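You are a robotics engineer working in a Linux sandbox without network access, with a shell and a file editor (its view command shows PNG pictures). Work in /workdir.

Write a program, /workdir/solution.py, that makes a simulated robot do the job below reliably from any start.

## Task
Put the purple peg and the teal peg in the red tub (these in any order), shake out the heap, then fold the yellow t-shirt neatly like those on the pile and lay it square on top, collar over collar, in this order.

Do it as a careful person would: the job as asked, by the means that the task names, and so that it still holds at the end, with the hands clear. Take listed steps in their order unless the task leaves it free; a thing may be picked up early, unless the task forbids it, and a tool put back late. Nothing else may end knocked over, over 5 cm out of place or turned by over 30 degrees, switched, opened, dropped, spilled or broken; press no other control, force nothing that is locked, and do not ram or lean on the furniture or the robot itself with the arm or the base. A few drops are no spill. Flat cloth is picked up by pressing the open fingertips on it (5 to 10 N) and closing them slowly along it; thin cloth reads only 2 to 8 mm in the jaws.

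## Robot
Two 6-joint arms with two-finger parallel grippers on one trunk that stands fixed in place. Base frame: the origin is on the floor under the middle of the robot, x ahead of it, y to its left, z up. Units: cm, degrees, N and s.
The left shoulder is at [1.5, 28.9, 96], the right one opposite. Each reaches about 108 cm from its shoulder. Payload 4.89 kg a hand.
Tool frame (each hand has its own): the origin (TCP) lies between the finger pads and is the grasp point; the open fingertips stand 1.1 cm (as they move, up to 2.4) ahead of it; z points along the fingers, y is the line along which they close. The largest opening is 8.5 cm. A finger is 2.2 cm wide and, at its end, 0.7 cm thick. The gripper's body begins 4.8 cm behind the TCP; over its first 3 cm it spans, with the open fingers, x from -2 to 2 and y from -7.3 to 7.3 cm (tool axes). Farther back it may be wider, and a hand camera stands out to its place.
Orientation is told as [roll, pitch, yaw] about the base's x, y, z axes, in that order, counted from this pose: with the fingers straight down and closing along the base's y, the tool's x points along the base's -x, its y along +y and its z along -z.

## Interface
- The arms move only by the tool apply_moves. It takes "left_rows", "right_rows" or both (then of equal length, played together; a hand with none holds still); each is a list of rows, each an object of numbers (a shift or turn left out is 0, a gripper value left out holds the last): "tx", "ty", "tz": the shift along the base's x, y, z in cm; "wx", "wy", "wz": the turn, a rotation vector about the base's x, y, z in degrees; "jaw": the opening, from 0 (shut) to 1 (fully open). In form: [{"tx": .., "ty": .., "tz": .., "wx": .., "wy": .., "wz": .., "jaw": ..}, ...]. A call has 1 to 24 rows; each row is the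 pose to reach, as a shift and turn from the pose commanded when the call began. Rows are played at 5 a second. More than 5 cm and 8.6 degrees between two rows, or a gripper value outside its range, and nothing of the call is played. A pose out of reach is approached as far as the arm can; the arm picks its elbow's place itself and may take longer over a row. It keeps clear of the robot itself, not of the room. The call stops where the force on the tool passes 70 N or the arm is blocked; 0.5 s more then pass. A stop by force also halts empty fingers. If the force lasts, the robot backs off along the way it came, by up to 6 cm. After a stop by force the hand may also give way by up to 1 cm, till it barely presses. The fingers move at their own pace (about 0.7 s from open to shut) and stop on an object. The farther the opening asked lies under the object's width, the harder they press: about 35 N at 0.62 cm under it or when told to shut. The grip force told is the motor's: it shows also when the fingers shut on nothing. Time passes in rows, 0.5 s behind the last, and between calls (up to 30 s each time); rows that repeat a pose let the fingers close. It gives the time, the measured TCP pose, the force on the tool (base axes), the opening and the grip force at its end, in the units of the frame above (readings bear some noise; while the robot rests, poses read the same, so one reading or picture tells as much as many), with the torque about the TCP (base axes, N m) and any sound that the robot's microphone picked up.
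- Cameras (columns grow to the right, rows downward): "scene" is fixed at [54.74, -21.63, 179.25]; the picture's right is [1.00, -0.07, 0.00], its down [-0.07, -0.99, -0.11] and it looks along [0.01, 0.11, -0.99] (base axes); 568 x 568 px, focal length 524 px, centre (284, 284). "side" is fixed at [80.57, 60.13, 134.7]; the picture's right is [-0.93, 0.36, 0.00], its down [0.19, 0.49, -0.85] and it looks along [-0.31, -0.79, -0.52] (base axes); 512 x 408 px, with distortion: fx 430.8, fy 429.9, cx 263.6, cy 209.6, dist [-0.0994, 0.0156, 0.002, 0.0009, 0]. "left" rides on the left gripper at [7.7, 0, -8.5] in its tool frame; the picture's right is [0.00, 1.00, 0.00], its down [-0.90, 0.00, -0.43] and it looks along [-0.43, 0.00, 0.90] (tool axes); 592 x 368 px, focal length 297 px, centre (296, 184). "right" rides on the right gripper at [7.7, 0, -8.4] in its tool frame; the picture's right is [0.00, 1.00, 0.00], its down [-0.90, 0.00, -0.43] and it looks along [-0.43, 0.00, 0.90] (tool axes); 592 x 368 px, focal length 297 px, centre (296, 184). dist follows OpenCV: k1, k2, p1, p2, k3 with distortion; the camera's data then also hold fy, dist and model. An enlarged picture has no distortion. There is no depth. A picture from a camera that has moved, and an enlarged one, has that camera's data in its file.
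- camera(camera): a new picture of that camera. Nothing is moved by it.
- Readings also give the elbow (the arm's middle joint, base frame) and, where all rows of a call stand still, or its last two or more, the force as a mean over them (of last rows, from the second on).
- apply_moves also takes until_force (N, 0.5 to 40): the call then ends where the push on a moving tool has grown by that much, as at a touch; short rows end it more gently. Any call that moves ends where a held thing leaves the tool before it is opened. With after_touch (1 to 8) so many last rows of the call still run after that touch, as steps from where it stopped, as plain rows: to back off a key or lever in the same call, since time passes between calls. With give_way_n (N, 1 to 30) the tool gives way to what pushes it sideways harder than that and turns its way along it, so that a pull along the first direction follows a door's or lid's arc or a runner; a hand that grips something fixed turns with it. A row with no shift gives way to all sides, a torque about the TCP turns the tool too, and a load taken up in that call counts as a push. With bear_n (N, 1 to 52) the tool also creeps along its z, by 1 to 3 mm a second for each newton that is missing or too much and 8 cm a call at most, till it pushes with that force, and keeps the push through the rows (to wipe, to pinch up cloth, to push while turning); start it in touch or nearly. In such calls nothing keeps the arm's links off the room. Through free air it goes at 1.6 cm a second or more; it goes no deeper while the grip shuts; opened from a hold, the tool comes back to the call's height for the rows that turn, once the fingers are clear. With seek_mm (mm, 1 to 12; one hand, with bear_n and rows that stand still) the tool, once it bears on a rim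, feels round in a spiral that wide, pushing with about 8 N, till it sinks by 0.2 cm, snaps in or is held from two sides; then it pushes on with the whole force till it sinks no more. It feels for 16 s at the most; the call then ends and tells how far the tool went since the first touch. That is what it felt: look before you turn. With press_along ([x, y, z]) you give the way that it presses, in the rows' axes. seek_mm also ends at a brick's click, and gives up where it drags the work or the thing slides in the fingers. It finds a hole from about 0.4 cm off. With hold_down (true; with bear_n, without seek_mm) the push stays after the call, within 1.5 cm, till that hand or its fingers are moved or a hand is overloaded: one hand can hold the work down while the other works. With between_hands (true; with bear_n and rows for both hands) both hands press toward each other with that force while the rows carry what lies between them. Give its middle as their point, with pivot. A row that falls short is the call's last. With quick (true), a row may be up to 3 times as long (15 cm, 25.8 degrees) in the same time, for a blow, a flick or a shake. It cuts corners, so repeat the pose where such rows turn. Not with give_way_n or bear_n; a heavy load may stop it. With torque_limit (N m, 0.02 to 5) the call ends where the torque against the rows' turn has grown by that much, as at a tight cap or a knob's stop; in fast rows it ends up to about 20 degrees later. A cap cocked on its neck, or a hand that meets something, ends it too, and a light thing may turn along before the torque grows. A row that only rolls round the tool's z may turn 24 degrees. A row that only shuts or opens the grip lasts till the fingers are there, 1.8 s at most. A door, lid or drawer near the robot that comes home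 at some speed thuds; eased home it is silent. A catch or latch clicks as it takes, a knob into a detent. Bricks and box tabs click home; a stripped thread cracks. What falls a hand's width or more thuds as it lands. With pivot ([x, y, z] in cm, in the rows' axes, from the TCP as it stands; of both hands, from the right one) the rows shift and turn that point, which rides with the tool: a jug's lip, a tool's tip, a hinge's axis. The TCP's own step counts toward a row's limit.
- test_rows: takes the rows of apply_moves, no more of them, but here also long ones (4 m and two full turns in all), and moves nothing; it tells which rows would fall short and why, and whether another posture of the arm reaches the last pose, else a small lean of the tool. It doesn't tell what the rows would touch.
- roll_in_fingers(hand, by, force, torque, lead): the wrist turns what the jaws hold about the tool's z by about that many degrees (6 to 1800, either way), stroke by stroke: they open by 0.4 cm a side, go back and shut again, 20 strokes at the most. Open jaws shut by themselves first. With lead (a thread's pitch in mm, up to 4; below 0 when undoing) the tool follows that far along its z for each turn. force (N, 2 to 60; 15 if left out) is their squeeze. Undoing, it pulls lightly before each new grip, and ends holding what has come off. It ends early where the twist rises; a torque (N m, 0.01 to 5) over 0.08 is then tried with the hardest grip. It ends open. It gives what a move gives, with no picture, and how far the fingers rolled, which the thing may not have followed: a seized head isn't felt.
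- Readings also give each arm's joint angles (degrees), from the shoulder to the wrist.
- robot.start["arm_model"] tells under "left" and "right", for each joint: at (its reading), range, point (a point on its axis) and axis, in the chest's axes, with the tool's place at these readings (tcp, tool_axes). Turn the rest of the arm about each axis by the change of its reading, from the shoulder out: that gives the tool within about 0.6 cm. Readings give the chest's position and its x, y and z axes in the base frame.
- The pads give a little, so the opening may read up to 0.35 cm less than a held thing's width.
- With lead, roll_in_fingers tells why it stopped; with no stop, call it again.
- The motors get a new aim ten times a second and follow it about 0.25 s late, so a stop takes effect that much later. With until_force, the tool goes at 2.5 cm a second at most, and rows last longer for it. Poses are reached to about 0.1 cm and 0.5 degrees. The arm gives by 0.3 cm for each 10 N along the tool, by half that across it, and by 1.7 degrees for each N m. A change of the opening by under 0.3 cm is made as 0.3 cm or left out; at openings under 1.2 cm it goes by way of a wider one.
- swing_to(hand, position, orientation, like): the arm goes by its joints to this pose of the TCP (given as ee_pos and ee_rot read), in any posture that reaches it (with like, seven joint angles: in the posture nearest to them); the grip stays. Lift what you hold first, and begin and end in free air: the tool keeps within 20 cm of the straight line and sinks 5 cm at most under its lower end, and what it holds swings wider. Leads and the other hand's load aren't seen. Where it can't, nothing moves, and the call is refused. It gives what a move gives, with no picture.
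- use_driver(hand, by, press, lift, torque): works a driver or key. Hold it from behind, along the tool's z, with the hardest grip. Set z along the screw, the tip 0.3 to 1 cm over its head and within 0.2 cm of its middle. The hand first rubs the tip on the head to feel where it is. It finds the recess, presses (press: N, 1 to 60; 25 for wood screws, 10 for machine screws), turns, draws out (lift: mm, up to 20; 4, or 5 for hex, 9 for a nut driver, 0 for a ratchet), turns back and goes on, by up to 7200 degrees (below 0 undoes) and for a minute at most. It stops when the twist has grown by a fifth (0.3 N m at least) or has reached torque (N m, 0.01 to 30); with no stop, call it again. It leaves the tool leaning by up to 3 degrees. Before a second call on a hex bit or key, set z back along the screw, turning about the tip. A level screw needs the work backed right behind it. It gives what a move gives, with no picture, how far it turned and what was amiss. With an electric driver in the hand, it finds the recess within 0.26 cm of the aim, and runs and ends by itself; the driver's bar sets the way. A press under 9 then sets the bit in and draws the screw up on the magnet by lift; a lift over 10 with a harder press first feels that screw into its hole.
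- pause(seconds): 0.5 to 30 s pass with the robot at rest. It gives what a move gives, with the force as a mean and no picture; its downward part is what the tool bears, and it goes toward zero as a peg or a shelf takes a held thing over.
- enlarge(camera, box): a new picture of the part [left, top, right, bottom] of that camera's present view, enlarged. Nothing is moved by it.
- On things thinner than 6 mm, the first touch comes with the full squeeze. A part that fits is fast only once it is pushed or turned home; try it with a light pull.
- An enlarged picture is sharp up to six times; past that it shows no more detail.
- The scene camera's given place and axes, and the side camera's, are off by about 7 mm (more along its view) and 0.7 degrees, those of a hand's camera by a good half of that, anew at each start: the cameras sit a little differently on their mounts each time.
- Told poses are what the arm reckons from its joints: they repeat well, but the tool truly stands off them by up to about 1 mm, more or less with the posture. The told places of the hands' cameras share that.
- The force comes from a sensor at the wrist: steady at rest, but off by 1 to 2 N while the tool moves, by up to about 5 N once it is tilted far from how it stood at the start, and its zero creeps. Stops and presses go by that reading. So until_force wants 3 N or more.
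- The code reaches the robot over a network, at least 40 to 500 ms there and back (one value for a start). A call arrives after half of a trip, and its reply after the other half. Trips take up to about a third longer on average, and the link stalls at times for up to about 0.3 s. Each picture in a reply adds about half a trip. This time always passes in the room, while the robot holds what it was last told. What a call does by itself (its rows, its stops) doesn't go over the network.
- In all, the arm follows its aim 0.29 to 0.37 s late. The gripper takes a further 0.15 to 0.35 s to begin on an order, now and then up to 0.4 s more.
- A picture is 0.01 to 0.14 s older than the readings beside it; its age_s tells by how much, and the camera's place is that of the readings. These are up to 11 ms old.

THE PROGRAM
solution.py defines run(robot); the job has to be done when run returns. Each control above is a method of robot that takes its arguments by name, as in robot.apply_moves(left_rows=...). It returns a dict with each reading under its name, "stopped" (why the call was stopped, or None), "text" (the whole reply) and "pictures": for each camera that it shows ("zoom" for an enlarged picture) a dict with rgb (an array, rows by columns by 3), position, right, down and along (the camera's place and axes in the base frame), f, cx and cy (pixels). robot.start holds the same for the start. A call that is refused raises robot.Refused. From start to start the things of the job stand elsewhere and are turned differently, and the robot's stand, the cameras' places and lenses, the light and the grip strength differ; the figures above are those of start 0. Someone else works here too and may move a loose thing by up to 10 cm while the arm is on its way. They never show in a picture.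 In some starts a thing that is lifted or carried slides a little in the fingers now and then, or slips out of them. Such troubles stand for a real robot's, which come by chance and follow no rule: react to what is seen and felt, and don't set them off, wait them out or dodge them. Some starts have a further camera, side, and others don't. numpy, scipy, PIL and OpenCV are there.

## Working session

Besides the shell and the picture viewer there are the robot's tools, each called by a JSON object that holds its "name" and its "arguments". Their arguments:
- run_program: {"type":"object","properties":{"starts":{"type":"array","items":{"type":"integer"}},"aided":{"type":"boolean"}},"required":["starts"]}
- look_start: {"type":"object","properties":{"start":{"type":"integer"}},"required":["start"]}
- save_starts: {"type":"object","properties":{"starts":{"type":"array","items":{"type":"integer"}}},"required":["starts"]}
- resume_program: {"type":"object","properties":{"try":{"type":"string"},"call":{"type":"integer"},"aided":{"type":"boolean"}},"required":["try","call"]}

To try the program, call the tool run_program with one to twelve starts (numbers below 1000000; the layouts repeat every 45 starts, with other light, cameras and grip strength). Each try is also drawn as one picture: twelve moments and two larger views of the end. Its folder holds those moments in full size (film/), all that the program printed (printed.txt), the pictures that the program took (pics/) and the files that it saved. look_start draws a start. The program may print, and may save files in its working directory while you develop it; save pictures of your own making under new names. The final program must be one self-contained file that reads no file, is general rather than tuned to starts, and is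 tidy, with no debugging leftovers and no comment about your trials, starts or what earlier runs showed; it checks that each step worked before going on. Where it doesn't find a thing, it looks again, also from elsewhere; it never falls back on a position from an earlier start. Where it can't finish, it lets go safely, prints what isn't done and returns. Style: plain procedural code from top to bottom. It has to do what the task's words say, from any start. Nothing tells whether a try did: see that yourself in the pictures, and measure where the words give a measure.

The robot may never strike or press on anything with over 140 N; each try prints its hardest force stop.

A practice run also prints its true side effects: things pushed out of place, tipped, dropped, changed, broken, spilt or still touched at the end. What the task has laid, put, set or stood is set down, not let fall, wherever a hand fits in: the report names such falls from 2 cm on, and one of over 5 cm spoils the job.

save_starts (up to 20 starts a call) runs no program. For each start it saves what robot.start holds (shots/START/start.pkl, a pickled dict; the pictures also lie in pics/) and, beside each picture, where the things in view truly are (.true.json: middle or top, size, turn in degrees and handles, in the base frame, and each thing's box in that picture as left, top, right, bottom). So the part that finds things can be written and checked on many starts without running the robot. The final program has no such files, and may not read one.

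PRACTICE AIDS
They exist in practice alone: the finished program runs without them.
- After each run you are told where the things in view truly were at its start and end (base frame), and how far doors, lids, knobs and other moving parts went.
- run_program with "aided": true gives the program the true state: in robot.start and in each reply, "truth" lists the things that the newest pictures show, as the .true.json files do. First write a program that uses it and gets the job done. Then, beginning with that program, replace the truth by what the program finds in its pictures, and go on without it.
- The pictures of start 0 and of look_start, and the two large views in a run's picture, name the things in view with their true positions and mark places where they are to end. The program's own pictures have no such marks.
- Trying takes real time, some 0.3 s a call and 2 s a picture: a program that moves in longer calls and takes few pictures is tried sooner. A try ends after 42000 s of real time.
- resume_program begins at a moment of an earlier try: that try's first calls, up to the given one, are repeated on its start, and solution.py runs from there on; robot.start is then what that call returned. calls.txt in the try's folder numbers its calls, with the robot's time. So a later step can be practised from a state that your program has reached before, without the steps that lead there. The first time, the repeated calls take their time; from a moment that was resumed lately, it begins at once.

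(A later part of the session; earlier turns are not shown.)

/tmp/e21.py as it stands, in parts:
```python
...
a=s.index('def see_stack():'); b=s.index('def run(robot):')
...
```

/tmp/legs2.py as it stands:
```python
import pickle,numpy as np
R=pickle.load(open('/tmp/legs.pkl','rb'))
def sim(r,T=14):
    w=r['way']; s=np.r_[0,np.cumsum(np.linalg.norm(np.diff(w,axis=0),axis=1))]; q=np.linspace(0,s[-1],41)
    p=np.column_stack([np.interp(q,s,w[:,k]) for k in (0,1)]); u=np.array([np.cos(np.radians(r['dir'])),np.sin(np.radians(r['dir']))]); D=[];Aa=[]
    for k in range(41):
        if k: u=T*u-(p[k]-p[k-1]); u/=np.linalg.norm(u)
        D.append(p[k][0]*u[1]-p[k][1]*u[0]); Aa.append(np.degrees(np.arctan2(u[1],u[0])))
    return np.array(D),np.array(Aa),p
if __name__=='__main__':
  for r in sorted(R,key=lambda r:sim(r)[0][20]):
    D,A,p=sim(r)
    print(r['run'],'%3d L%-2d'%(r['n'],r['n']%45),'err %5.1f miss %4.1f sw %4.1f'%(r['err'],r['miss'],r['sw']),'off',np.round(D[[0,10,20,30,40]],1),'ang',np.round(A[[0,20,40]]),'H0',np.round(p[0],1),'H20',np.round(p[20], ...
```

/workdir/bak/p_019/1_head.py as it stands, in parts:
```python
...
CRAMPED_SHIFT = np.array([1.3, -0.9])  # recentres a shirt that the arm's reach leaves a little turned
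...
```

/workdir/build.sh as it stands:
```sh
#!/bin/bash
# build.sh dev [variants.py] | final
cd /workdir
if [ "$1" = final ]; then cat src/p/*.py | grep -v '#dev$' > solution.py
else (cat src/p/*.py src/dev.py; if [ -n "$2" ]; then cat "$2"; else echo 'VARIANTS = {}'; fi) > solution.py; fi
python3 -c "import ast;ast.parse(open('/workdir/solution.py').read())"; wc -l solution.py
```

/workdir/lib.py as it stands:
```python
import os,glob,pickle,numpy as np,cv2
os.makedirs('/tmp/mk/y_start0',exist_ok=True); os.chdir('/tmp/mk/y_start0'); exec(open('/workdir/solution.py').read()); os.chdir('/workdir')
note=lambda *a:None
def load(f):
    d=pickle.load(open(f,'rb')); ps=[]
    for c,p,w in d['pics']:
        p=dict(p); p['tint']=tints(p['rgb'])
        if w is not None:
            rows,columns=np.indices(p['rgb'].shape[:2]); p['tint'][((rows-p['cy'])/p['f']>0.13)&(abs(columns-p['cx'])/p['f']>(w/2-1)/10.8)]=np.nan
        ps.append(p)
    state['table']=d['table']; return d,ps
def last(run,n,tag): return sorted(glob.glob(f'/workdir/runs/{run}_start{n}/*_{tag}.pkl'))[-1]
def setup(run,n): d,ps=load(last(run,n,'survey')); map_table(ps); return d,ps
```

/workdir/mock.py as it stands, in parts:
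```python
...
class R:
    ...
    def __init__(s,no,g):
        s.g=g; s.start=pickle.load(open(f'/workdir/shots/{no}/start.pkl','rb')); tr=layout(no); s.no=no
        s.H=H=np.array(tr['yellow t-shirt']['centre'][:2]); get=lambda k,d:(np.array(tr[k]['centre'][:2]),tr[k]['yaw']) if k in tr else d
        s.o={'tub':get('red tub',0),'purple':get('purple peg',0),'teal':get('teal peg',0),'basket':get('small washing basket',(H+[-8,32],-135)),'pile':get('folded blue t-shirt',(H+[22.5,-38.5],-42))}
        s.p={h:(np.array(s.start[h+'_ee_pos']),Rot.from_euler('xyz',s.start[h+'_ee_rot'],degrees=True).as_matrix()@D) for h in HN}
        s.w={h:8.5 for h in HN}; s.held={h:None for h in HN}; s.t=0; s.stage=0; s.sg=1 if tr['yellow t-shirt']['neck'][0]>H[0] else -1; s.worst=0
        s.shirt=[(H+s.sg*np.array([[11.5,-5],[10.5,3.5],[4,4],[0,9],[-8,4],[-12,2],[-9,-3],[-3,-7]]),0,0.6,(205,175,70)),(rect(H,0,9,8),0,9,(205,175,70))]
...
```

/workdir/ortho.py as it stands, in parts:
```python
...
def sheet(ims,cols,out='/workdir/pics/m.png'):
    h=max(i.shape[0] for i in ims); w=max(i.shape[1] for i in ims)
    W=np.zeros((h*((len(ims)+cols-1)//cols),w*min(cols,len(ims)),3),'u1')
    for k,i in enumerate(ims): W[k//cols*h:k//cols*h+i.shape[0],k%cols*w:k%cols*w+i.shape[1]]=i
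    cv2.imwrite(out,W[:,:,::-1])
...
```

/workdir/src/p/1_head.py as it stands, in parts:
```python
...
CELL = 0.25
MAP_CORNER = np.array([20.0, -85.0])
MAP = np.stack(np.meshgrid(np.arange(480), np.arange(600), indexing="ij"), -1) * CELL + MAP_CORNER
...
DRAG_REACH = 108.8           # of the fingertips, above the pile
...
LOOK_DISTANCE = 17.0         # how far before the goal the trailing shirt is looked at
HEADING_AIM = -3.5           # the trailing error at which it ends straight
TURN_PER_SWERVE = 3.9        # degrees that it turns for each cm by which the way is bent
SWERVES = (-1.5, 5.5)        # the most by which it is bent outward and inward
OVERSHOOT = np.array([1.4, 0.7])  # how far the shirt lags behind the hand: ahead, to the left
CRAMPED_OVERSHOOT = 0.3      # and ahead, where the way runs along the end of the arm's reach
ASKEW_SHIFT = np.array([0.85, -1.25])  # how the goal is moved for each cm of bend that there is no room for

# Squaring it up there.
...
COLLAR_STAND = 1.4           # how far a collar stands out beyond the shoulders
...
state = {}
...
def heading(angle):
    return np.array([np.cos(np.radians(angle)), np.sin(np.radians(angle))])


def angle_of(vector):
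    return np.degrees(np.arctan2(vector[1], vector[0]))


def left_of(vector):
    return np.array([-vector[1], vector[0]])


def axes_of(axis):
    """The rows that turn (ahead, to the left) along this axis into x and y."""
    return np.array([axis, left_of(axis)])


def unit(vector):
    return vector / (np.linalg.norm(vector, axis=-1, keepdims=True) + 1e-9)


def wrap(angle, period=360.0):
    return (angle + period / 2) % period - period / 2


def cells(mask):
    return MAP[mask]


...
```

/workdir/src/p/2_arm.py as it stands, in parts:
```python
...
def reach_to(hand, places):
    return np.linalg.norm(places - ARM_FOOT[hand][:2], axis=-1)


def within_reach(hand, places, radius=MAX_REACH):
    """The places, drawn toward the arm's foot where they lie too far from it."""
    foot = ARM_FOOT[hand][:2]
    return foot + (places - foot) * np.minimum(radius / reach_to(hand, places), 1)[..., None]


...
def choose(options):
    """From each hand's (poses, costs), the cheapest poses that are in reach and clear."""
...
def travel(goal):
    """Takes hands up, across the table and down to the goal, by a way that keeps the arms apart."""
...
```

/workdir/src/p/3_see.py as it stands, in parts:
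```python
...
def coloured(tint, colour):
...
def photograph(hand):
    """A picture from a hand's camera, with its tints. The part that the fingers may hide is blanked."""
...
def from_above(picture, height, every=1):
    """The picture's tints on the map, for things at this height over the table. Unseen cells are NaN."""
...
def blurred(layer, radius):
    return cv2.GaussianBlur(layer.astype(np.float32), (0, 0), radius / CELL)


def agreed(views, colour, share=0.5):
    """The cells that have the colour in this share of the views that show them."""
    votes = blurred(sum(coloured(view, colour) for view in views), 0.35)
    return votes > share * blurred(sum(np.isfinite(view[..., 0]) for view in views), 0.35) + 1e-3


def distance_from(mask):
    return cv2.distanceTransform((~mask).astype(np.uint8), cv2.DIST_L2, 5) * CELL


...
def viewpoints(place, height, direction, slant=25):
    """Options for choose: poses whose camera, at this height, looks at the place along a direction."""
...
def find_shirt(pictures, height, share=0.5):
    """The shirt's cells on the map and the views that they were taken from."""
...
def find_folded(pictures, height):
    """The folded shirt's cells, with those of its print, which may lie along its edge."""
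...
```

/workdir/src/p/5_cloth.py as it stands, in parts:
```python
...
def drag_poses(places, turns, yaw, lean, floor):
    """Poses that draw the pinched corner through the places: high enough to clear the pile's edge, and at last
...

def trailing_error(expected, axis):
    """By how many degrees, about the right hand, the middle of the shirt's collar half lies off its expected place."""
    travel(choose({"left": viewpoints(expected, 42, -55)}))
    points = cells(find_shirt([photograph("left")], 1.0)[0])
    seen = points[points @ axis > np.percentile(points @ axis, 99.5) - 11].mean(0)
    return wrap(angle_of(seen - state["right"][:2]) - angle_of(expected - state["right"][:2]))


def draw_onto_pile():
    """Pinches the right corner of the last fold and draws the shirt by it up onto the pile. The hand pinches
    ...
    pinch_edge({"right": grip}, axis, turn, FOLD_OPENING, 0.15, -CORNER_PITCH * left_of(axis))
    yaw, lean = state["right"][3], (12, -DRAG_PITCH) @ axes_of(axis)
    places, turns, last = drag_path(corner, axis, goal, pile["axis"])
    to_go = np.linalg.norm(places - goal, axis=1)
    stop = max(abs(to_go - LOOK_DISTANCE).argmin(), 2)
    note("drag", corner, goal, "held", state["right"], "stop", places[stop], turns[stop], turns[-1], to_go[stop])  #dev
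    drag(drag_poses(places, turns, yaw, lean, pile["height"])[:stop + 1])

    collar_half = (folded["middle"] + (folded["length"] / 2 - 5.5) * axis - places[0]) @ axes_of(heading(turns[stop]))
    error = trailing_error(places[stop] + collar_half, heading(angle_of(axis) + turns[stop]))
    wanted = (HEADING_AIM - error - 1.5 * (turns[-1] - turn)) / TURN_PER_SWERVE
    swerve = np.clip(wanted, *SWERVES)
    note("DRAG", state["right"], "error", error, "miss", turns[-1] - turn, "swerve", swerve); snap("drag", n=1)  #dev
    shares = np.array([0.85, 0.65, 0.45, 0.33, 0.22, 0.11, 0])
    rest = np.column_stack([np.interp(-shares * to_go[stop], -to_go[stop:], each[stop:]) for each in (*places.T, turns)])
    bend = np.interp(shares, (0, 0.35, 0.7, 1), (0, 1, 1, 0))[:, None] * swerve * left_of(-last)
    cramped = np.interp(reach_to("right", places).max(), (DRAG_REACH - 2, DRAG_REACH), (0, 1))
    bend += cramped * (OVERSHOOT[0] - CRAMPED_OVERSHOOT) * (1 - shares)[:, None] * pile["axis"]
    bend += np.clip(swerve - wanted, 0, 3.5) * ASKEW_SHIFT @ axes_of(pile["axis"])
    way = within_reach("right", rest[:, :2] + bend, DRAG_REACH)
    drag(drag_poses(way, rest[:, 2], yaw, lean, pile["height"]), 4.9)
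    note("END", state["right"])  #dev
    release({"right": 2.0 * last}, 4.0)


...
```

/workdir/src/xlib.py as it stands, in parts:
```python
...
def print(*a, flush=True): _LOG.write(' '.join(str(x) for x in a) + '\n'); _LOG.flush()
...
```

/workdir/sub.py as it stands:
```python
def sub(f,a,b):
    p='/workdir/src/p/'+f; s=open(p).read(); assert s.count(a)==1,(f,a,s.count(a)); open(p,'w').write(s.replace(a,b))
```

```bash
cd /workdir; cat > /tmp/e1.py <<'E'
from sub import sub
sub('5_cloth.py','''def trailing_error(expected, axis):
    """By how many degrees, about the right hand, the middle of the shirt's collar half lies off its expected place."""
    travel(choose({"left": viewpoints(expected, 42, -55)}))
    points = cells(find_shirt([photograph("left")], 1.0)[0])
    seen = points[points @ axis > np.percentile(points @ axis, 99.5) - 11].mean(0)
    return wrap(angle_of(seen - state["right"][:2]) - angle_of(expected - state["right"][:2]))
''','''def see_collar_half(expected, axis):
    """The middle of the trailing shirt's collar half, which is expected at this place and along this axis."""
    travel(choose({"left": viewpoints(expected, 42, -55)}))
    points = cells(find_shirt([photograph("left")], 1.0)[0])
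    return points[points @ axis > np.percentile(points @ axis, 99.5) - 11].mean(0)


def bent_way(places, last, wanted, trailing, cramped):
    """The last places of the drag, bent inward by about the wanted swerve. Where reach is cramped they are
    bent farther if the pull would pass so wide of the pile's middle that it might twist the pile."""
    pile, swerve = state["pile"], np.clip(wanted, *SWERVES)
    askew = np.clip(swerve - wanted, 0, MOST_ASKEW)
    bend = np.interp(LAST_LEG, (0, 0.35, 0.7, 1), (0, 1, 1, 0))[:, None] * left_of(-last)
    shift = askew * ASKEW_SHIFT + cramped * np.outer(1 - LAST_LEG, CRAMPED_SHIFT)
    way = within_reach("right", places + swerve * bend + shift @ axes_of(pile["axis"]), DRAG_REACH)
    wide = np.mean([(pile["middle"] - place) @ left_of(unit(trailing - place)) for place in way[:4]])
    more = cramped * np.clip(1.4 * (wide - WIDEST_PULL), 0, min(2.0, MOST_ASKEW - askew))
    note("BEND wanted", wanted, "swerve", swerve, "askew", askew, "wide", wide, "more", more)  #dev
    return way + more * bend
''')
sub('5_cloth.py','''    collar_half = (folded["middle"] + (folded["length"] / 2 - 5.5) * axis - places[0]) @ axes_of(heading(turns[stop]))
    error = trailing_error(places[stop] + collar_half, heading(angle_of(axis) + turns[stop]))
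    wanted = (HEADING_AIM - error - 1.5 * (turns[-1] - turn)) / TURN_PER_SWERVE
    swerve = np.clip(wanted, *SWERVES)
    note("DRAG", state["right"], "error", error, "miss", turns[-1] - turn, "swerve", swerve); snap("drag", n=1)  #dev
    shares = np.array([0.85, 0.65, 0.45, 0.33, 0.22, 0.11, 0])
    rest = np.column_stack([np.interp(-shares * to_go[stop], -to_go[stop:], each[stop:]) for each in (*places.T, turns)])
    bend = np.interp(shares, (0, 0.35, 0.7, 1), (0, 1, 1, 0))[:, None] * swerve * left_of(-last)
    cramped = np.interp(reach_to("right", places).max(), (DRAG_REACH - 2, DRAG_REACH), (0, 1))
    bend += cramped * (OVERSHOOT[0] - CRAMPED_OVERSHOOT) * (1 - shares)[:, None] * pile["axis"]
    bend += np.clip(swerve - wanted, 0, 3.5) * ASKEW_SHIFT @ axes_of(pile["axis"])
    way = within_reach("right", rest[:, :2] + bend, DRAG_REACH)
    drag(drag_poses(way, rest[:, 2], yaw, lean, pile["height"]), 4.9)
''','''    collar_half = (folded["middle"] + (folded["length"] / 2 - 5.5) * axis - places[0]) @ axes_of(heading(turns[stop]))
    seen = see_collar_half(places[stop] + collar_half, heading(angle_of(axis) + turns[stop]))
    error = wrap(angle_of(seen - places[stop]) - angle_of(collar_half))
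    wanted = (HEADING_AIM - error - 1.5 * (turns[-1] - turn)) / TURN_PER_SWERVE
    note("DRAG", state["right"], "error", error, "miss", turns[-1] - turn, "swerve", wanted); snap("drag", n=1)  #dev
    rest = np.column_stack([np.interp(-LAST_LEG * to_go[stop], -to_go[stop:], each[stop:]) for each in (*places.T, turns)])
    cramped = np.interp(reach_to("right", places).max(), (DRAG_REACH - 2, DRAG_REACH), (0, 1))
    drag(drag_poses(bent_way(rest[:, :2], last, wanted, seen, cramped), rest[:, 2], yaw, lean, pile["height"]), 4.9)
''')
sub('1_head.py','''HEADING_AIM = -3.5 ''','''LAST_LEG = np.array([0.85, 0.65, 0.45, 0.33, 0.22, 0.11, 0])  # the shares of that distance left at each step
HEADING_AIM = -3.5 ''')
sub('1_head.py','''CRAMPED_OVERSHOOT = 0.3      # and ahead, where the way runs along the end of the arm's reach
ASKEW_SHIFT = np.array([0.85, -1.25])  # how the goal is moved for each cm of bend that there is no room for
''','''CRAMPED_SHIFT = np.array([1.1, 0])    # how the goal is moved where the way runs along the end of the arm's reach
ASKEW_SHIFT = np.array([0.5, -0.75])  # and for each cm of bend that there is no room for
MOST_ASKEW = 5.5             # the most of such cm that tugs can make up for
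WIDEST_PULL = 3.6            # how far beside the pile's middle the line of pull may pass
''')
E
PYTHONPATH=/workdir python3 /tmp/e1.py; ./build.sh dev; cat > /tmp/legs4.py <<'E'
import sys; sys.path.insert(0,'/tmp')
from legs2 import *
exec(open('/workdir/lib.py').read())
snap=tight=lambda *a,**k:None
pinch_edge=release=lambda *a,**k:None
for r in R:
    if r['run'] not in ('020','021','022'): continue
    state.update(pile=r['pile'],table=74.,obstacles=[],left=np.array([52,36,112,0,0,0,8.]),right=r['held'].copy()); rec=[]; N=[]
    see_folded=lambda *a,**k:(None,r['folded']); end_grip=lambda *a:np.zeros(2); held_corner=lambda *a:r['corner']
    def drag(p,*a):
        p=np.array([q['right'][:2] for q in p]); rec.append(p); state['right']=np.r_[p[-1],r['held'][2:]]
    see_collar_half=lambda *a:r['seen']
    note=lambda *a:N.append(a)
    draw_onto_pile()
    way=(np.vstack([rec[0][-1:],rec[1]])-r['pile']['middle'])@axes_of(r['pile']['axis']).T
    off=lambda w:np.round([p[0]*unit(r['S']-p)[1]-p[1]*unit(r['S']-p)[0] for p in w[1:5]],1)
    b=[a for a in N if a[0].startswith('BEND')][0]
    print(r['run'],'%3d L%-2d'%(r['n'],r['n']%45),'wanted %4.1f sw %4.1f askew %3.1f wide %3.1f more %3.1f'%b[1::2],off(r['way']),'->',off(way),'end',r['way'][-1],'->',way[-1],'simang %+.0f'%(sim({**r,'way':way},10)[1][-1]-sim(r,10)[1][-1]),'skew %+5.1f'%r['skew'],r['mid'],'SHOVE %.0f'%r['shove'] if abs(r['shove'])>2 else '')
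E
python3 /tmp/legs4.py
```

```text
1570 solution.py
020  30 L30 wanted -5.7 sw -1.5 askew 4.2 wide 4.7 more 1.3 [5.3 5.  3.1 1.9] -> [4.8 4.4 4.1 3. ] end [-9.  -6.2] -> [-6.6 -9.7] simang +23 skew +11.3 [-0.4 -0.2] SHOVE -10
020  31 L31 wanted  2.2 sw  2.2 askew 0.0 wide 3.2 more 0.0 [4.6 3.3 2.7 2.4] -> [4.7 3.1 2.6 2.4] end [-9.3 -6.7] -> [-9. -7.] simang +1 skew  +1.2 [ 0.4 -0. ] 
020  32 L32 wanted  1.2 sw  1.2 askew 0.0 wide 4.3 more 1.0 [7.  5.6 4.1 3.3] -> [6.2 3.9 2.6 1.9] end [-9.2 -6.1] -> [-8.9 -6.4] simang +7 skew  -8.3 [ 1.  -1.8] SHOVE -9
020  33 L33 wanted -5.9 sw -1.5 askew 4.4 wide 4.7 more 1.1 [5.4 3.9 2.1 1.2] -> [5.4 4.9 3.9 3. ] end [-10.   -6.5] -> [ -7.5 -10.1] simang +13 skew +12.7 [-1.3  1.6] 
020  34 L34 wanted  3.1 sw  3.1 askew 0.0 wide 4.5 more 1.3 [7.3 5.1 3.9 3.3] -> [6.7 3.5 2.5 2. ] end [-9.4 -6.8] -> [-9.1 -7.1] simang +6 skew  -2.4 [ 0.3 -1.2] SHOVE -8
020 453 L3  wanted -2.9 sw -1.5 askew 1.4 wide 4.3 more 1.0 [5.4 5.  3.8 2.7] -> [4.7 4.1 3.5 2.6] end [-9.4 -5.9] -> [-8.4 -7.3] simang +9 skew  -0.2 [ 0.4 -0.7] SHOVE -10
020 463 L13 wanted  2.0 sw  2.0 askew 0.0 wide 3.9 more 0.0 [5.  2.9 2.1 1.8] -> [5.9 3.9 3.  2.6] end [-10.8  -6.6] -> [-10.4  -6.9] simang -2 skew  -3.1 [0.1 0. ] 
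020 471 L21 wanted -3.1 sw -1.5 askew 1.6 wide 5.6 more 0.0 [5.2 4.5 3.3 2.6] -> [7.4 6.3 4.8 4. ] end [-10.3  -5.7] -> [-9.1 -7.2] simang +2 skew  +2.9 [-0.7  0. ] 
020 475 L25 wanted  1.2 sw  1.2 askew 0.0 wide 3.9 more 0.5 [5.6 5.  3.8 3.1] -> [4.9 4.1 3.  2.4] end [-8.6 -6.9] -> [-8.3 -7.2] simang +5 skew  +1.0 [ 2.  -0.5] 
020 476 L26 wanted  4.6 sw  4.6 askew 0.0 wide 1.9 more 0.0 [3.9 1.5 1.2 1.1] -> [4.1 1.3 1.  1. ] end [-9.3 -6.2] -> [-9.  -6.5] simang +1 skew  -1.8 [ 0.1 -0.4] 
020 479 L29 wanted  3.8 sw  3.8 askew 0.0 wide 0.4 more 0.0 [ 1.3 -0.1  0.4  0.5] -> [ 1.1 -0.2  0.3  0.4] end [-11.1  -4.6] -> [-10.8  -4.9] simang +2 skew  -0.8 [-0.  -1.5] 
021 497 L2  wanted  2.0 sw  2.0 askew 0.0 wide 2.9 more 0.0 [4.3 2.7 2.2 2.1] -> [4.4 2.8 2.3 2.1] end [-9.7 -7.3] -> [-9.7 -7.3] simang -0 skew  +3.3 [ 0.7 -0.2] 
021 498 L3  wanted  0.3 sw  0.3 askew 0.0 wide 4.3 more 0.9 [5.6 5.2 3.7 2.7] -> [5.1 4.4 3.  2.1] end [-8.8 -6.8] -> [-8.8 -6.8] simang +3 skew  -0.2 [ 0.4 -0.8] 
021 506 L11 wanted -4.9 sw -1.5 askew 3.4 wide 3.9 more 0.5 [4.2 4.  3.4 2.5] -> [4.1 3.8 3.7 3.3] end [-8.6 -8.4] -> [-6.9 -8.7] simang +7 skew +18.7 [-0.6 -0. ] 
021 514 L19 wanted  1.9 sw  1.9 askew 0.0 wide 3.4 more 0.0 [5.3 3.5 2.7 2.3] -> [5.3 3.5 2.6 2.2] end [-9.9 -6.9] -> [-9.9 -6.9] simang +0 skew  -1.8 [-0.1 -1.3] SHOVE -6
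021 516 L21 wanted  0.6 sw  0.6 askew 0.0 wide 2.8 more 0.0 [4.  2.9 2.4 2.1] -> [4.  2.9 2.3 2.1] end [-9.9 -6.9] -> [-9.9 -6.9] simang +0 skew  -0.6 [0.3 0. ] 
021 520 L25 wanted  0.4 sw  0.4 askew 0.0 wide 4.5 more 1.3 [6.2 5.3 3.7 2.8] -> [5.6 4.3 2.8 2. ] end [-10.2  -6.6] -> [-10.2  -6.6] simang +4 skew  +1.3 [ 0.8 -2.5] 
021 524 L29 wanted  2.0 sw  2.0 askew 0.0 wide 1.5 more 0.0 [2.3 1.3 1.4 1. ] -> [2.3 1.4 1.4 1. ] end [-9.3 -3.6] -> [-9.3 -3.6] simang -0 skew  -1.7 [ 1.4 -1.5] 
021 525 L30 wanted -6.8 sw -1.5 askew 5.3 wide 4.6 more 0.2 [5.3 4.5 2.8 1.8] -> [5.3 5.1 4.4 3.4] end [-9.4 -9. ] -> [ -6.8 -10. ] simang +8 skew +19.8 [-2.2 -1.1] 
021 526 L31 wanted  2.1 sw  2.1 askew 0.0 wide 3.7 more 0.1 [5.9 3.9 2.8 2.2] -> [5.9 3.8 2.7 2.1] end [-8.7 -5.9] -> [-8.7 -5.9] simang +0 skew  -0.8 [ 0.6 -0.7] 
021 528 L33 wanted -3.2 sw -1.5 askew 1.7 wide 5.1 more 2.0 [6.8 5.5 3.8 2.9] -> [6.2 4.7 3.  2.2] end [-9.3 -8. ] -> [-8.4 -8. ] simang +7 skew  +9.9 [-0.7 -0.5] SHOVE -5
021 529 L34 wanted  3.8 sw  3.8 askew 0.0 wide 4.1 more 0.7 [7.3 4.1 2.8 2.2] -> [7.  3.5 2.2 1.7] end [-8.9 -6.4] -> [-8.9 -6.4] simang +2 skew  -1.3 [ 1.3 -3.5] SHOVE -13
022 543 L3  wanted  1.8 sw  1.8 askew 0.0 wide 3.1 more 0.0 [4.4 3.8 2.5 1.8] -> [4.4 3.8 2.5 1.8] end [-8.2 -6. ] -> [-8.2 -6. ] simang +0 skew  +2.4 [ 1.7 -0.3] 
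022 545 L5  wanted  0.7 sw  0.7 askew 0.0 wide 4.3 more 0.0 [6.2 4.5 3.4 2.8] -> [6.2 4.5 3.4 2.9] end [-9.4 -7.2] -> [-9.4 -7.2] simang -0 skew  +5.2 [-0.5 -0.2] 
022 551 L11 wanted -3.7 sw -1.5 askew 2.2 wide 4.0 more 0.5 [4.3 4.2 4.1 4. ] -> [4.1 3.9 3.8 2.9] end [-7.1 -9.5] -> [-7.8 -8.5] simang -3 skew  +7.2 [ 1.8 -2.1] SHOVE -19
022 553 L13 wanted  0.7 sw  0.7 askew 0.0 wide 4.2 more 0.0 [6.  4.5 3.4 2.8] -> [6.1 4.5 3.4 2.8] end [-9.  -7.5] -> [-9.  -7.5] simang -0 skew  +5.5 [ 1.2 -1.5] SHOVE -3
022 565 L25 wanted -0.1 sw -0.1 askew 0.0 wide 4.6 more 1.3 [5.8 5.5 4.  3.1] -> [5.2 4.4 3.  2.2] end [-9.1 -6.5] -> [-9.1 -6.5] simang +4 skew  +1.4 [ 1.4 -1. ] SHOVE -11
022 569 L29 wanted  3.3 sw  3.3 askew 0.0 wide 1.0 more 0.0 [1.8 0.5 0.9 0.7] -> [1.8 0.5 0.9 0.7] end [-10.3  -4.2] -> [-10.3  -4.2] simang +0 skew  -3.8 [-0.  -0.8] 
022 570 L30 wanted -6.5 sw -1.5 askew 5.0 wide 4.4 more 0.5 [4.7 4.6 4.5 4. ] -> [4.6 4.4 4.3 3.4] end [ -5.6 -10.7] -> [ -6.1 -10.1] simang -1 skew +23.5 [ 0.7 -2.4] 
022 572 L32 wanted  2.7 sw  2.7 askew 0.0 wide 3.4 more 0.0 [5.6 3.3 2.6 2.2] -> [5.6 3.3 2.6 2.3] end [-8. -7.] -> [-8. -7.] simang -0 skew  +6.0 [1.  0.6] 
022 573 L33 wanted -2.6 sw -1.5 askew 1.1 wide 5.0 more 2.0 [6.9 6.2 4.6 3.7] -> [6.2 4.3 2.8 2.1] end [-8.  -7.8] -> [-8.3 -7.2] simang +4 skew  -0.4 [ 0.6 -3.4] SHOVE -33
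022 574 L34 wanted  4.2 sw  4.2 askew 0.0 wide 3.6 more 0.0 [6.5 3.4 2.6 2.2] -> [6.5 3.3 2.5 2.2] end [-7.4 -6.7] -> [-7.4 -6.7] simang +0 skew  +4.5 [1.3 0.5] 
```

```bash
cd /workdir; cat > /tmp/e2.py <<'E'
from sub import sub
sub('5_cloth.py','''    """The last places of the drag, bent inward by about the wanted swerve. Where reach is cramped they are
    bent farther if the pull would pass so wide of the pile's middle that it might twist the pile."""''','''    """The last places of the drag, bent inward by about the wanted swerve. They are bent farther if the pull
    would pass so wide of the pile's middle that it might twist the pile."""''')
sub('5_cloth.py','''    more = cramped * np.clip(1.4 * (wide - WIDEST_PULL), 0, min(2.0, MOST_ASKEW - askew))''','''    more = np.clip(1.4 * (wide - np.interp(cramped, (0, 1), WIDEST_PULLS)), 0, min(2.0, MOST_ASKEW - askew))''')
sub('1_head.py','''WIDEST_PULL = 3.6            # how far beside the pile's middle the line of pull may pass''','''WIDEST_PULLS = (4.5, 3.6)    # how far beside the pile's middle the pull may pass, with reach to spare and without''')
sub('1_head.py','np.array([0.5, -0.75])','np.array([0.6, -0.85])')
E
PYTHONPATH=/workdir python3 /tmp/e2.py; ./build.sh dev; cat > /tmp/bluefit.py <<'E'
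import sys; sys.path.insert(0,'/tmp')
from legs2 import *
import time
exec(open('/workdir/lib.py').read())
from ortho import sheet
def fit(pictures,shirt,pile):
    views=[from_above(p,pile["height"]-1.0) for p in pictures]
    near=np.linalg.norm(MAP-pile["middle"],axis=-1)<21
    inside=agreed(views,"blue",0.6)&near
    green=[(v[...,0]<-0.2)&(v[...,1]>-0.3)&(v[...,2]<-0.6) for v in views]
    outside=np.any([blurred(coloured(v,"wood")|g,0.3)>0.6 for v,g in zip(views,green)],0)&near&(distance_from(shirt)>0.3)
    c0=pile["middle"]-COLLAR_STAND/2*pile["axis"]*K
    half=np.array([pile["length"]+COLLAR_STAND*(1-K),pile["width"]])/2
    I,O=cells(inside)[::2]-c0,cells(outside)[::2]-c0; best=(1e9,)
    for th in np.arange(-36,13,2.):
        A=axes_of(heading(angle_of(pile["axis"])+th)); i,o=I@A.T,O@A.T
        o=o[(abs(o)<half+6).all(1)]
        for a in np.arange(-5,1.1,.5):
            for b in np.arange(-4,1.6,.5):
                t=np.array([a,b])
                cost=np.clip((abs(i-t)-half).max(1)-0.3,0,1).sum()+np.clip(-(abs(o-t)-half).max(1)-0.3,0,1).sum()
                cost=cost*2*CELL**2+0.15*(np.hypot(a,b)+abs(th)/8)
                if cost<best[0]: best=(cost,*(axes_of(pile['axis'])@(t@A)),th)
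    return best,inside,outside
K=1
ims=[]
for r in R:
    if r['run'] not in ('020','021','022'): continue
    setup(r['run'],r['n']); f=sorted(glob.glob(f"/workdir/runs/{r['run']}_start{r['n']}/*_laid.pkl"))[0]
    d,ps=load(f); pile=r['pile']; shirt=find_folded(ps,pile['height']+1.2)
    t0=pickle.load(open(last(r['run'],r['n'],'pile'),'rb'))['truth']['folded blue t-shirt']; t1=d['truth']['folded blue t-shirt']
    tt=axes_of(pile['axis'])@(np.array(t1['centre'][:2])-t0['centre'][:2])
    best,i,o=fit(ps,shirt,pile)
    print(r['run'],r['n'],'true',tt,round(r['shove']),'fit',np.array(best))
    im=np.zeros(MAP.shape[:2]+(3,),'u1'); im[shirt]=(200,200,0); im[i]=(0,90,255); im[o]=(130,130,130)
    c=((pile['middle']-MAP_CORNER)/CELL).astype(int); im=np.rot90(im[c[0]-80:c[0]+80,c[1]-80:c[1]+80]).copy(); cv2.putText(im,'%s %d'%(r['n'],r['shove']),(2,12),0,.4,(255,255,255)); ims.append(im)
sheet(ims,8)
E
python3 /tmp/bluefit.py
```

```text
1570 solution.py
020 30 true [-0.4 -1. ] -10 fit [ 1.  -0.6 -0.9 -8. ]
020 31 true [-0.3 -0.1] 0 fit [0.1 0.  0.  2. ]
020 32 true [-1.1 -0.3] -9 fit [  3.1  -1.1  -0.3 -10. ]
020 33 true [0. 0.] 0 fit [ 0.2 -0.   0.5  2. ]
020 34 true [-0.8 -0.5] -8 fit [ 0.3 -0.6 -0.4 -8. ]
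020 453 true [-1.2 -0.8] -10 fit [ 0.7 -1.1 -0.4 -8. ]
020 463 true [-0.1  0.1] -1 fit [0.2 0.5 0.  0. ]
020 471 true [0. 0.] 0 fit [ 0.1  0.   0.  -2. ]
020 475 true [0. 0.] 0 fit [0.1 0.  0.  0. ]
020 476 true [0. 0.] 0 fit [0. 0. 0. 0.]
020 479 true [0. 0.] 0 fit [0. 0. 0. 0.]
021 497 true [0. 0.] 0 fit [ 0.1  0.5 -0.   0. ]
021 498 true [-0.1 -0.1] 0 fit [ 0.2  0.   0.  -2. ]
021 506 true [0. 0.] 0 fit [ 0.2 -0.5  0.  -2. ]
021 514 true [-1.2 -0.2] -6 fit [ 1.7 -1.  -0.4 -6. ]
021 516 true [0. 0.] 0 fit [0. 0. 0. 0.]
021 520 true [0. 0.] 0 fit [0. 0. 0. 0.]
021 524 true [0. 0.] 0 fit [0.3 0.5 0.  2. ]
021 525 true [0. 0.] 0 fit [ 2.3 -0.1  0.5 10. ]
021 526 true [0. 0.] 0 fit [ 0.2  0.   0.  -2. ]
021 528 true [-0.1 -0.5] -5 fit [0.4 0.  0.  0. ]
021 529 true [-3.   0.3] -13 fit [  3.6  -2.9   0.6 -12. ]
022 543 true [-0.1 -0. ] 0 fit [0.5 0.  0.  0. ]
022 545 true [0. 0.] 0 fit [0. 0. 0. 0.]
022 551 true [-1.8 -1.9] -19 fit [  0.8  -1.6  -1.6 -18. ]
022 553 true [-0.3 -0.1] -3 fit [ 2.   0.  -0.5  0. ]
022 565 true [-1.3 -0.8] -11 fit [ 0.4 -1.1 -0.4 -8. ]
022 569 true [0. 0.] 0 fit [0. 0. 0. 0.]
022 570 true [0. 0.] -1 fit [0.9 0.  0.  6. ]
022 572 true [0. 0.] 0 fit [0. 0. 0. 0.]
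022 573 true [-4.1 -2.1] -33 fit [  2.1  -3.7  -1.3 -30. ]
022 574 true [0. 0.] 0 fit [0.1 0.  0.  0. ]
```

```bash
cd /workdir; cat > /tmp/bluefit2.py <<'E'
import sys; sys.path.insert(0,'/tmp')
from legs2 import *
import time
exec(open('/workdir/lib.py').read())
def fit(pictures,shirt,pile,mode,prior):
    views=[from_above(p,pile["height"]-1.0) for p in pictures]
    beside=(np.linalg.norm(MAP-pile["middle"],axis=-1)<20)&(distance_from(shirt)>0.3)
    inside=agreed(views,"blue",0.6)[beside]
    green=[(v[...,0]<-0.2)&(v[...,1]>-0.3)&(v[...,2]<-0.6)&(mode==2) for v in views]
    outside=np.any([blurred(coloured(v,"wood")|g,0.3)>0.6 for v,g in zip(views,green)],0)[beside]&(mode>0)
    sign=(inside*1.-outside); k=np.nonzero(sign)[0][::3]; P=cells(beside)[k]-pile["middle"]+COLLAR_STAND/2*pile["axis"]; sign=sign[k]
    half=np.array([pile["length"],pile["width"]])/2; best=(1e9,)
    T=np.stack(np.meshgrid(np.arange(-5,0.1,.5),np.arange(-3,0.6,.5)),-1).reshape(-1,2)
    for th in np.arange(-32,1,2.):
        A=axes_of(heading(angle_of(pile["axis"])+th))
        out=(abs((P-(T@axes_of(pile['axis']))[:,None])@A.T)-half).max(-1)
        cost=np.clip(sign*out-0.3,0,1).sum(1)*3*CELL**2+prior*(np.linalg.norm(T,axis=1)+abs(th)/8)
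        if cost.min()<best[0]: best=(cost.min(),*T[cost.argmin()],th)
    return np.array(best[1:])
E=[]
for r in R:
    setup(r['run'],r['n']); f=sorted(glob.glob(f"/workdir/runs/{r['run']}_start{r['n']}/*_laid.pkl"))[0]
    d,ps=load(f); pile=r['pile']; shirt=find_folded(ps,pile['height']+1.2)
    t0=pickle.load(open(last(r['run'],r['n'],'pile'),'rb'))['truth']['folded blue t-shirt']; t1=d['truth']['folded blue t-shirt']
    tt=np.r_[axes_of(pile['axis'])@(np.array(t1['centre'][:2])-t0['centre'][:2]),r['shove']]
    t=time.time(); F=[fit(ps,shirt,pile,m,p) for m,p in ((0,.1),(0,.2),(1,.15),(2,.1),(2,.2))]; E.append([f-tt for f in F])
    if abs(tt).max()>1 or abs(np.array(F)).max()>0: print(r['run'],r['n'],'true',tt,'fit',*F,round((time.time()-t)/5,2))
print(np.sqrt((np.array(E)**2).mean(0)).round(2).tolist())
E
python3 /tmp/bluefit2.py
```

```text
018 363 true [-0.1 -0.1  0. ] fit [0. 0. 0.] [0. 0. 0.] [0.  0.5 0. ] [-0.5  0.   0. ] [-0.5  0.   0. ] 0.4
018 371 true [-0.5 -0.8 -6. ] fit [0. 0. 0.] [0. 0. 0.] [0. 0. 0.] [0. 0. 0.] [0. 0. 0.] 0.37
018 376 true [0. 0. 0.] fit [0. 0. 0.] [0. 0. 0.] [ 0.  0. -2.] [ 0.  0. -2.] [ 0.  0. -2.] 0.37
018 377 true [0. 0. 0.] fit [0. 0. 0.] [0. 0. 0.] [ 0.  0. -2.] [ 0.  0. -2.] [ 0.  0. -2.] 0.4
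018 385 true [0. 0. 0.] fit [0. 0. 0.] [0. 0. 0.] [0.  0.5 0. ] [0.  0.5 0. ] [0.  0.5 0. ] 0.4
018 389 true [0. 0. 0.] fit [0. 0. 0.] [0. 0. 0.] [0.  0.5 0. ] [0.  0.5 0. ] [0.  0.5 0. ] 0.38
019 408 true [0. 0. 0.] fit [0. 0. 0.] [0. 0. 0.] [0. 0. 0.] [0.  0.5 0. ] [0. 0. 0.] 0.4
019 434 true [0. 0. 0.] fit [0. 0. 0.] [0. 0. 0.] [0. 0. 0.] [ 0.  0. -4.] [ 0.  0. -4.] 0.38
020 30 true [ -0.4  -1.  -10. ] fit [-0.5  0.  -4. ] [-0.5  0.  -2. ] [-0.5 -0.5 -4. ] [-0.5 -0.5 -8. ] [-0.5 -0.5 -8. ] 0.28
020 31 true [-0.3 -0.1  0. ] fit [-0.5  0.   0. ] [-0.5  0.   0. ] [-0.5  0.  -2. ] [-0.5  0.   0. ] [0. 0. 0.] 0.26
020 32 true [-1.1 -0.3 -9. ] fit [-1.5  0.5  0. ] [-1.5  0.5  0. ] [ -1.   -0.5 -10. ] [ -1.   0. -10.] [-1.  0. -8.] 0.33
020 33 true [0. 0. 0.] fit [0. 0. 0.] [0. 0. 0.] [-0.5  0.  -2. ] [-0.5  0.  -2. ] [-0.5  0.  -2. ] 0.31
020 34 true [-0.8 -0.5 -8. ] fit [-1.  0. -2.] [-1.  0.  0.] [-1.  -0.5 -8. ] [-1.  -0.5 -8. ] [-0.5  0.  -6. ] 0.32
020 453 true [ -1.2  -0.8 -10. ] fit [-1.5  0.   0. ] [-1.5  0.   0. ] [-1.  -0.5 -8. ] [ -1.   -0.5 -10. ] [-1.  -0.5 -8. ] 0.34
020 463 true [-0.1  0.1 -1. ] fit [0. 0. 0.] [0. 0. 0.] [ 0.  0. -4.] [ 0.  0. -2.] [ 0.  0. -2.] 0.29
020 471 true [0. 0. 0.] fit [0. 0. 0.] [0. 0. 0.] [ 0.  0. -2.] [ 0.  0. -2.] [ 0.  0. -2.] 0.31
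021 497 true [0. 0. 0.] fit [0. 0. 0.] [0. 0. 0.] [ 0.  0. -4.] [ 0.  0. -2.] [ 0.  0. -2.] 0.27
021 498 true [-0.1 -0.1  0. ] fit [0. 0. 0.] [0. 0. 0.] [0. 0. 0.] [ 0.  0. -2.] [ 0.  0. -2.] 0.28
021 506 true [0. 0. 0.] fit [0. 0. 0.] [0. 0. 0.] [-0.5  0.   0. ] [-0.5  0.  -2. ] [-0.5  0.  -2. ] 0.27
021 514 true [-1.2 -0.2 -6. ] fit [-1.  0.  0.] [-1.  0.  0.] [ -1.   -0.5 -10. ] [ -1.   -0.5 -10. ] [-1.  0. -2.] 0.25
021 524 true [0. 0. 0.] fit [0. 0. 0.] [0. 0. 0.] [0.  0.5 0. ] [0. 0. 0.] [0. 0. 0.] 0.28
021 525 true [0. 0. 0.] fit [0. 0. 0.] [0. 0. 0.] [-0.5  0.5  0. ] [-0.5  0.5  0. ] [-0.5  0.5  0. ] 0.29
021 526 true [0. 0. 0.] fit [0. 0. 0.] [0. 0. 0.] [ 0.  0. -4.] [ 0.  0. -2.] [ 0.  0. -2.] 0.27
021 528 true [-0.1 -0.5 -5. ] fit [0. 0. 0.] [0. 0. 0.] [0. 0. 0.] [0. 0. 0.] [0. 0. 0.] 0.27
021 529 true [ -3.    0.3 -13. ] fit [ -3.    0.5 -10. ] [ -3.    0.5 -10. ] [ -3.    0.5 -12. ] [ -3.    0.5 -12. ] [ -3.    0.5 -12. ] 0.3
022 543 true [-0.1 -0.   0. ] fit [0. 0. 0.] [0. 0. 0.] [0. 0. 0.] [ 0.  0. -2.] [0. 0. 0.] 0.27
022 551 true [ -1.8  -1.9 -19. ] fit [-2.5  0.  -4. ] [-2.5  0.  -2. ] [ -1.5  -1.  -16. ] [ -1.5  -1.5 -18. ] [ -1.5  -1.  -14. ] 0.28
022 553 true [-0.3 -0.1 -3. ] fit [-0.5  0.   0. ] [-0.5  0.   0. ] [ 0.  -0.5  0. ] [ 0.  -0.5  0. ] [ 0.  -0.5  0. ] 0.26
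022 565 true [ -1.3  -0.8 -11. ] fit [-1.5  0.   0. ] [-1.5  0.   0. ] [ -1.   -0.5 -10. ] [-1.  -0.5 -8. ] [-1.  -0.5 -8. ] 0.36
022 570 true [ 0.  0. -1.] fit [0. 0. 0.] [0. 0. 0.] [ 0.  -0.5  0. ] [0. 0. 0.] [0. 0. 0.] 0.27
022 573 true [ -4.1  -2.1 -33. ] fit [ -4.   -1.5 -30. ] [-5.   0.5 -8. ] [ -4.   -1.5 -32. ] [ -4.   -1.5 -32. ] [ -4.   -1.5 -32. ] 0.28
[[0.16, 0.41, 3.78], [0.2, 0.54, 5.36], [0.17, 0.3, 2.0], [0.18, 0.25, 1.77], [0.19, 0.28, 1.91]]
```

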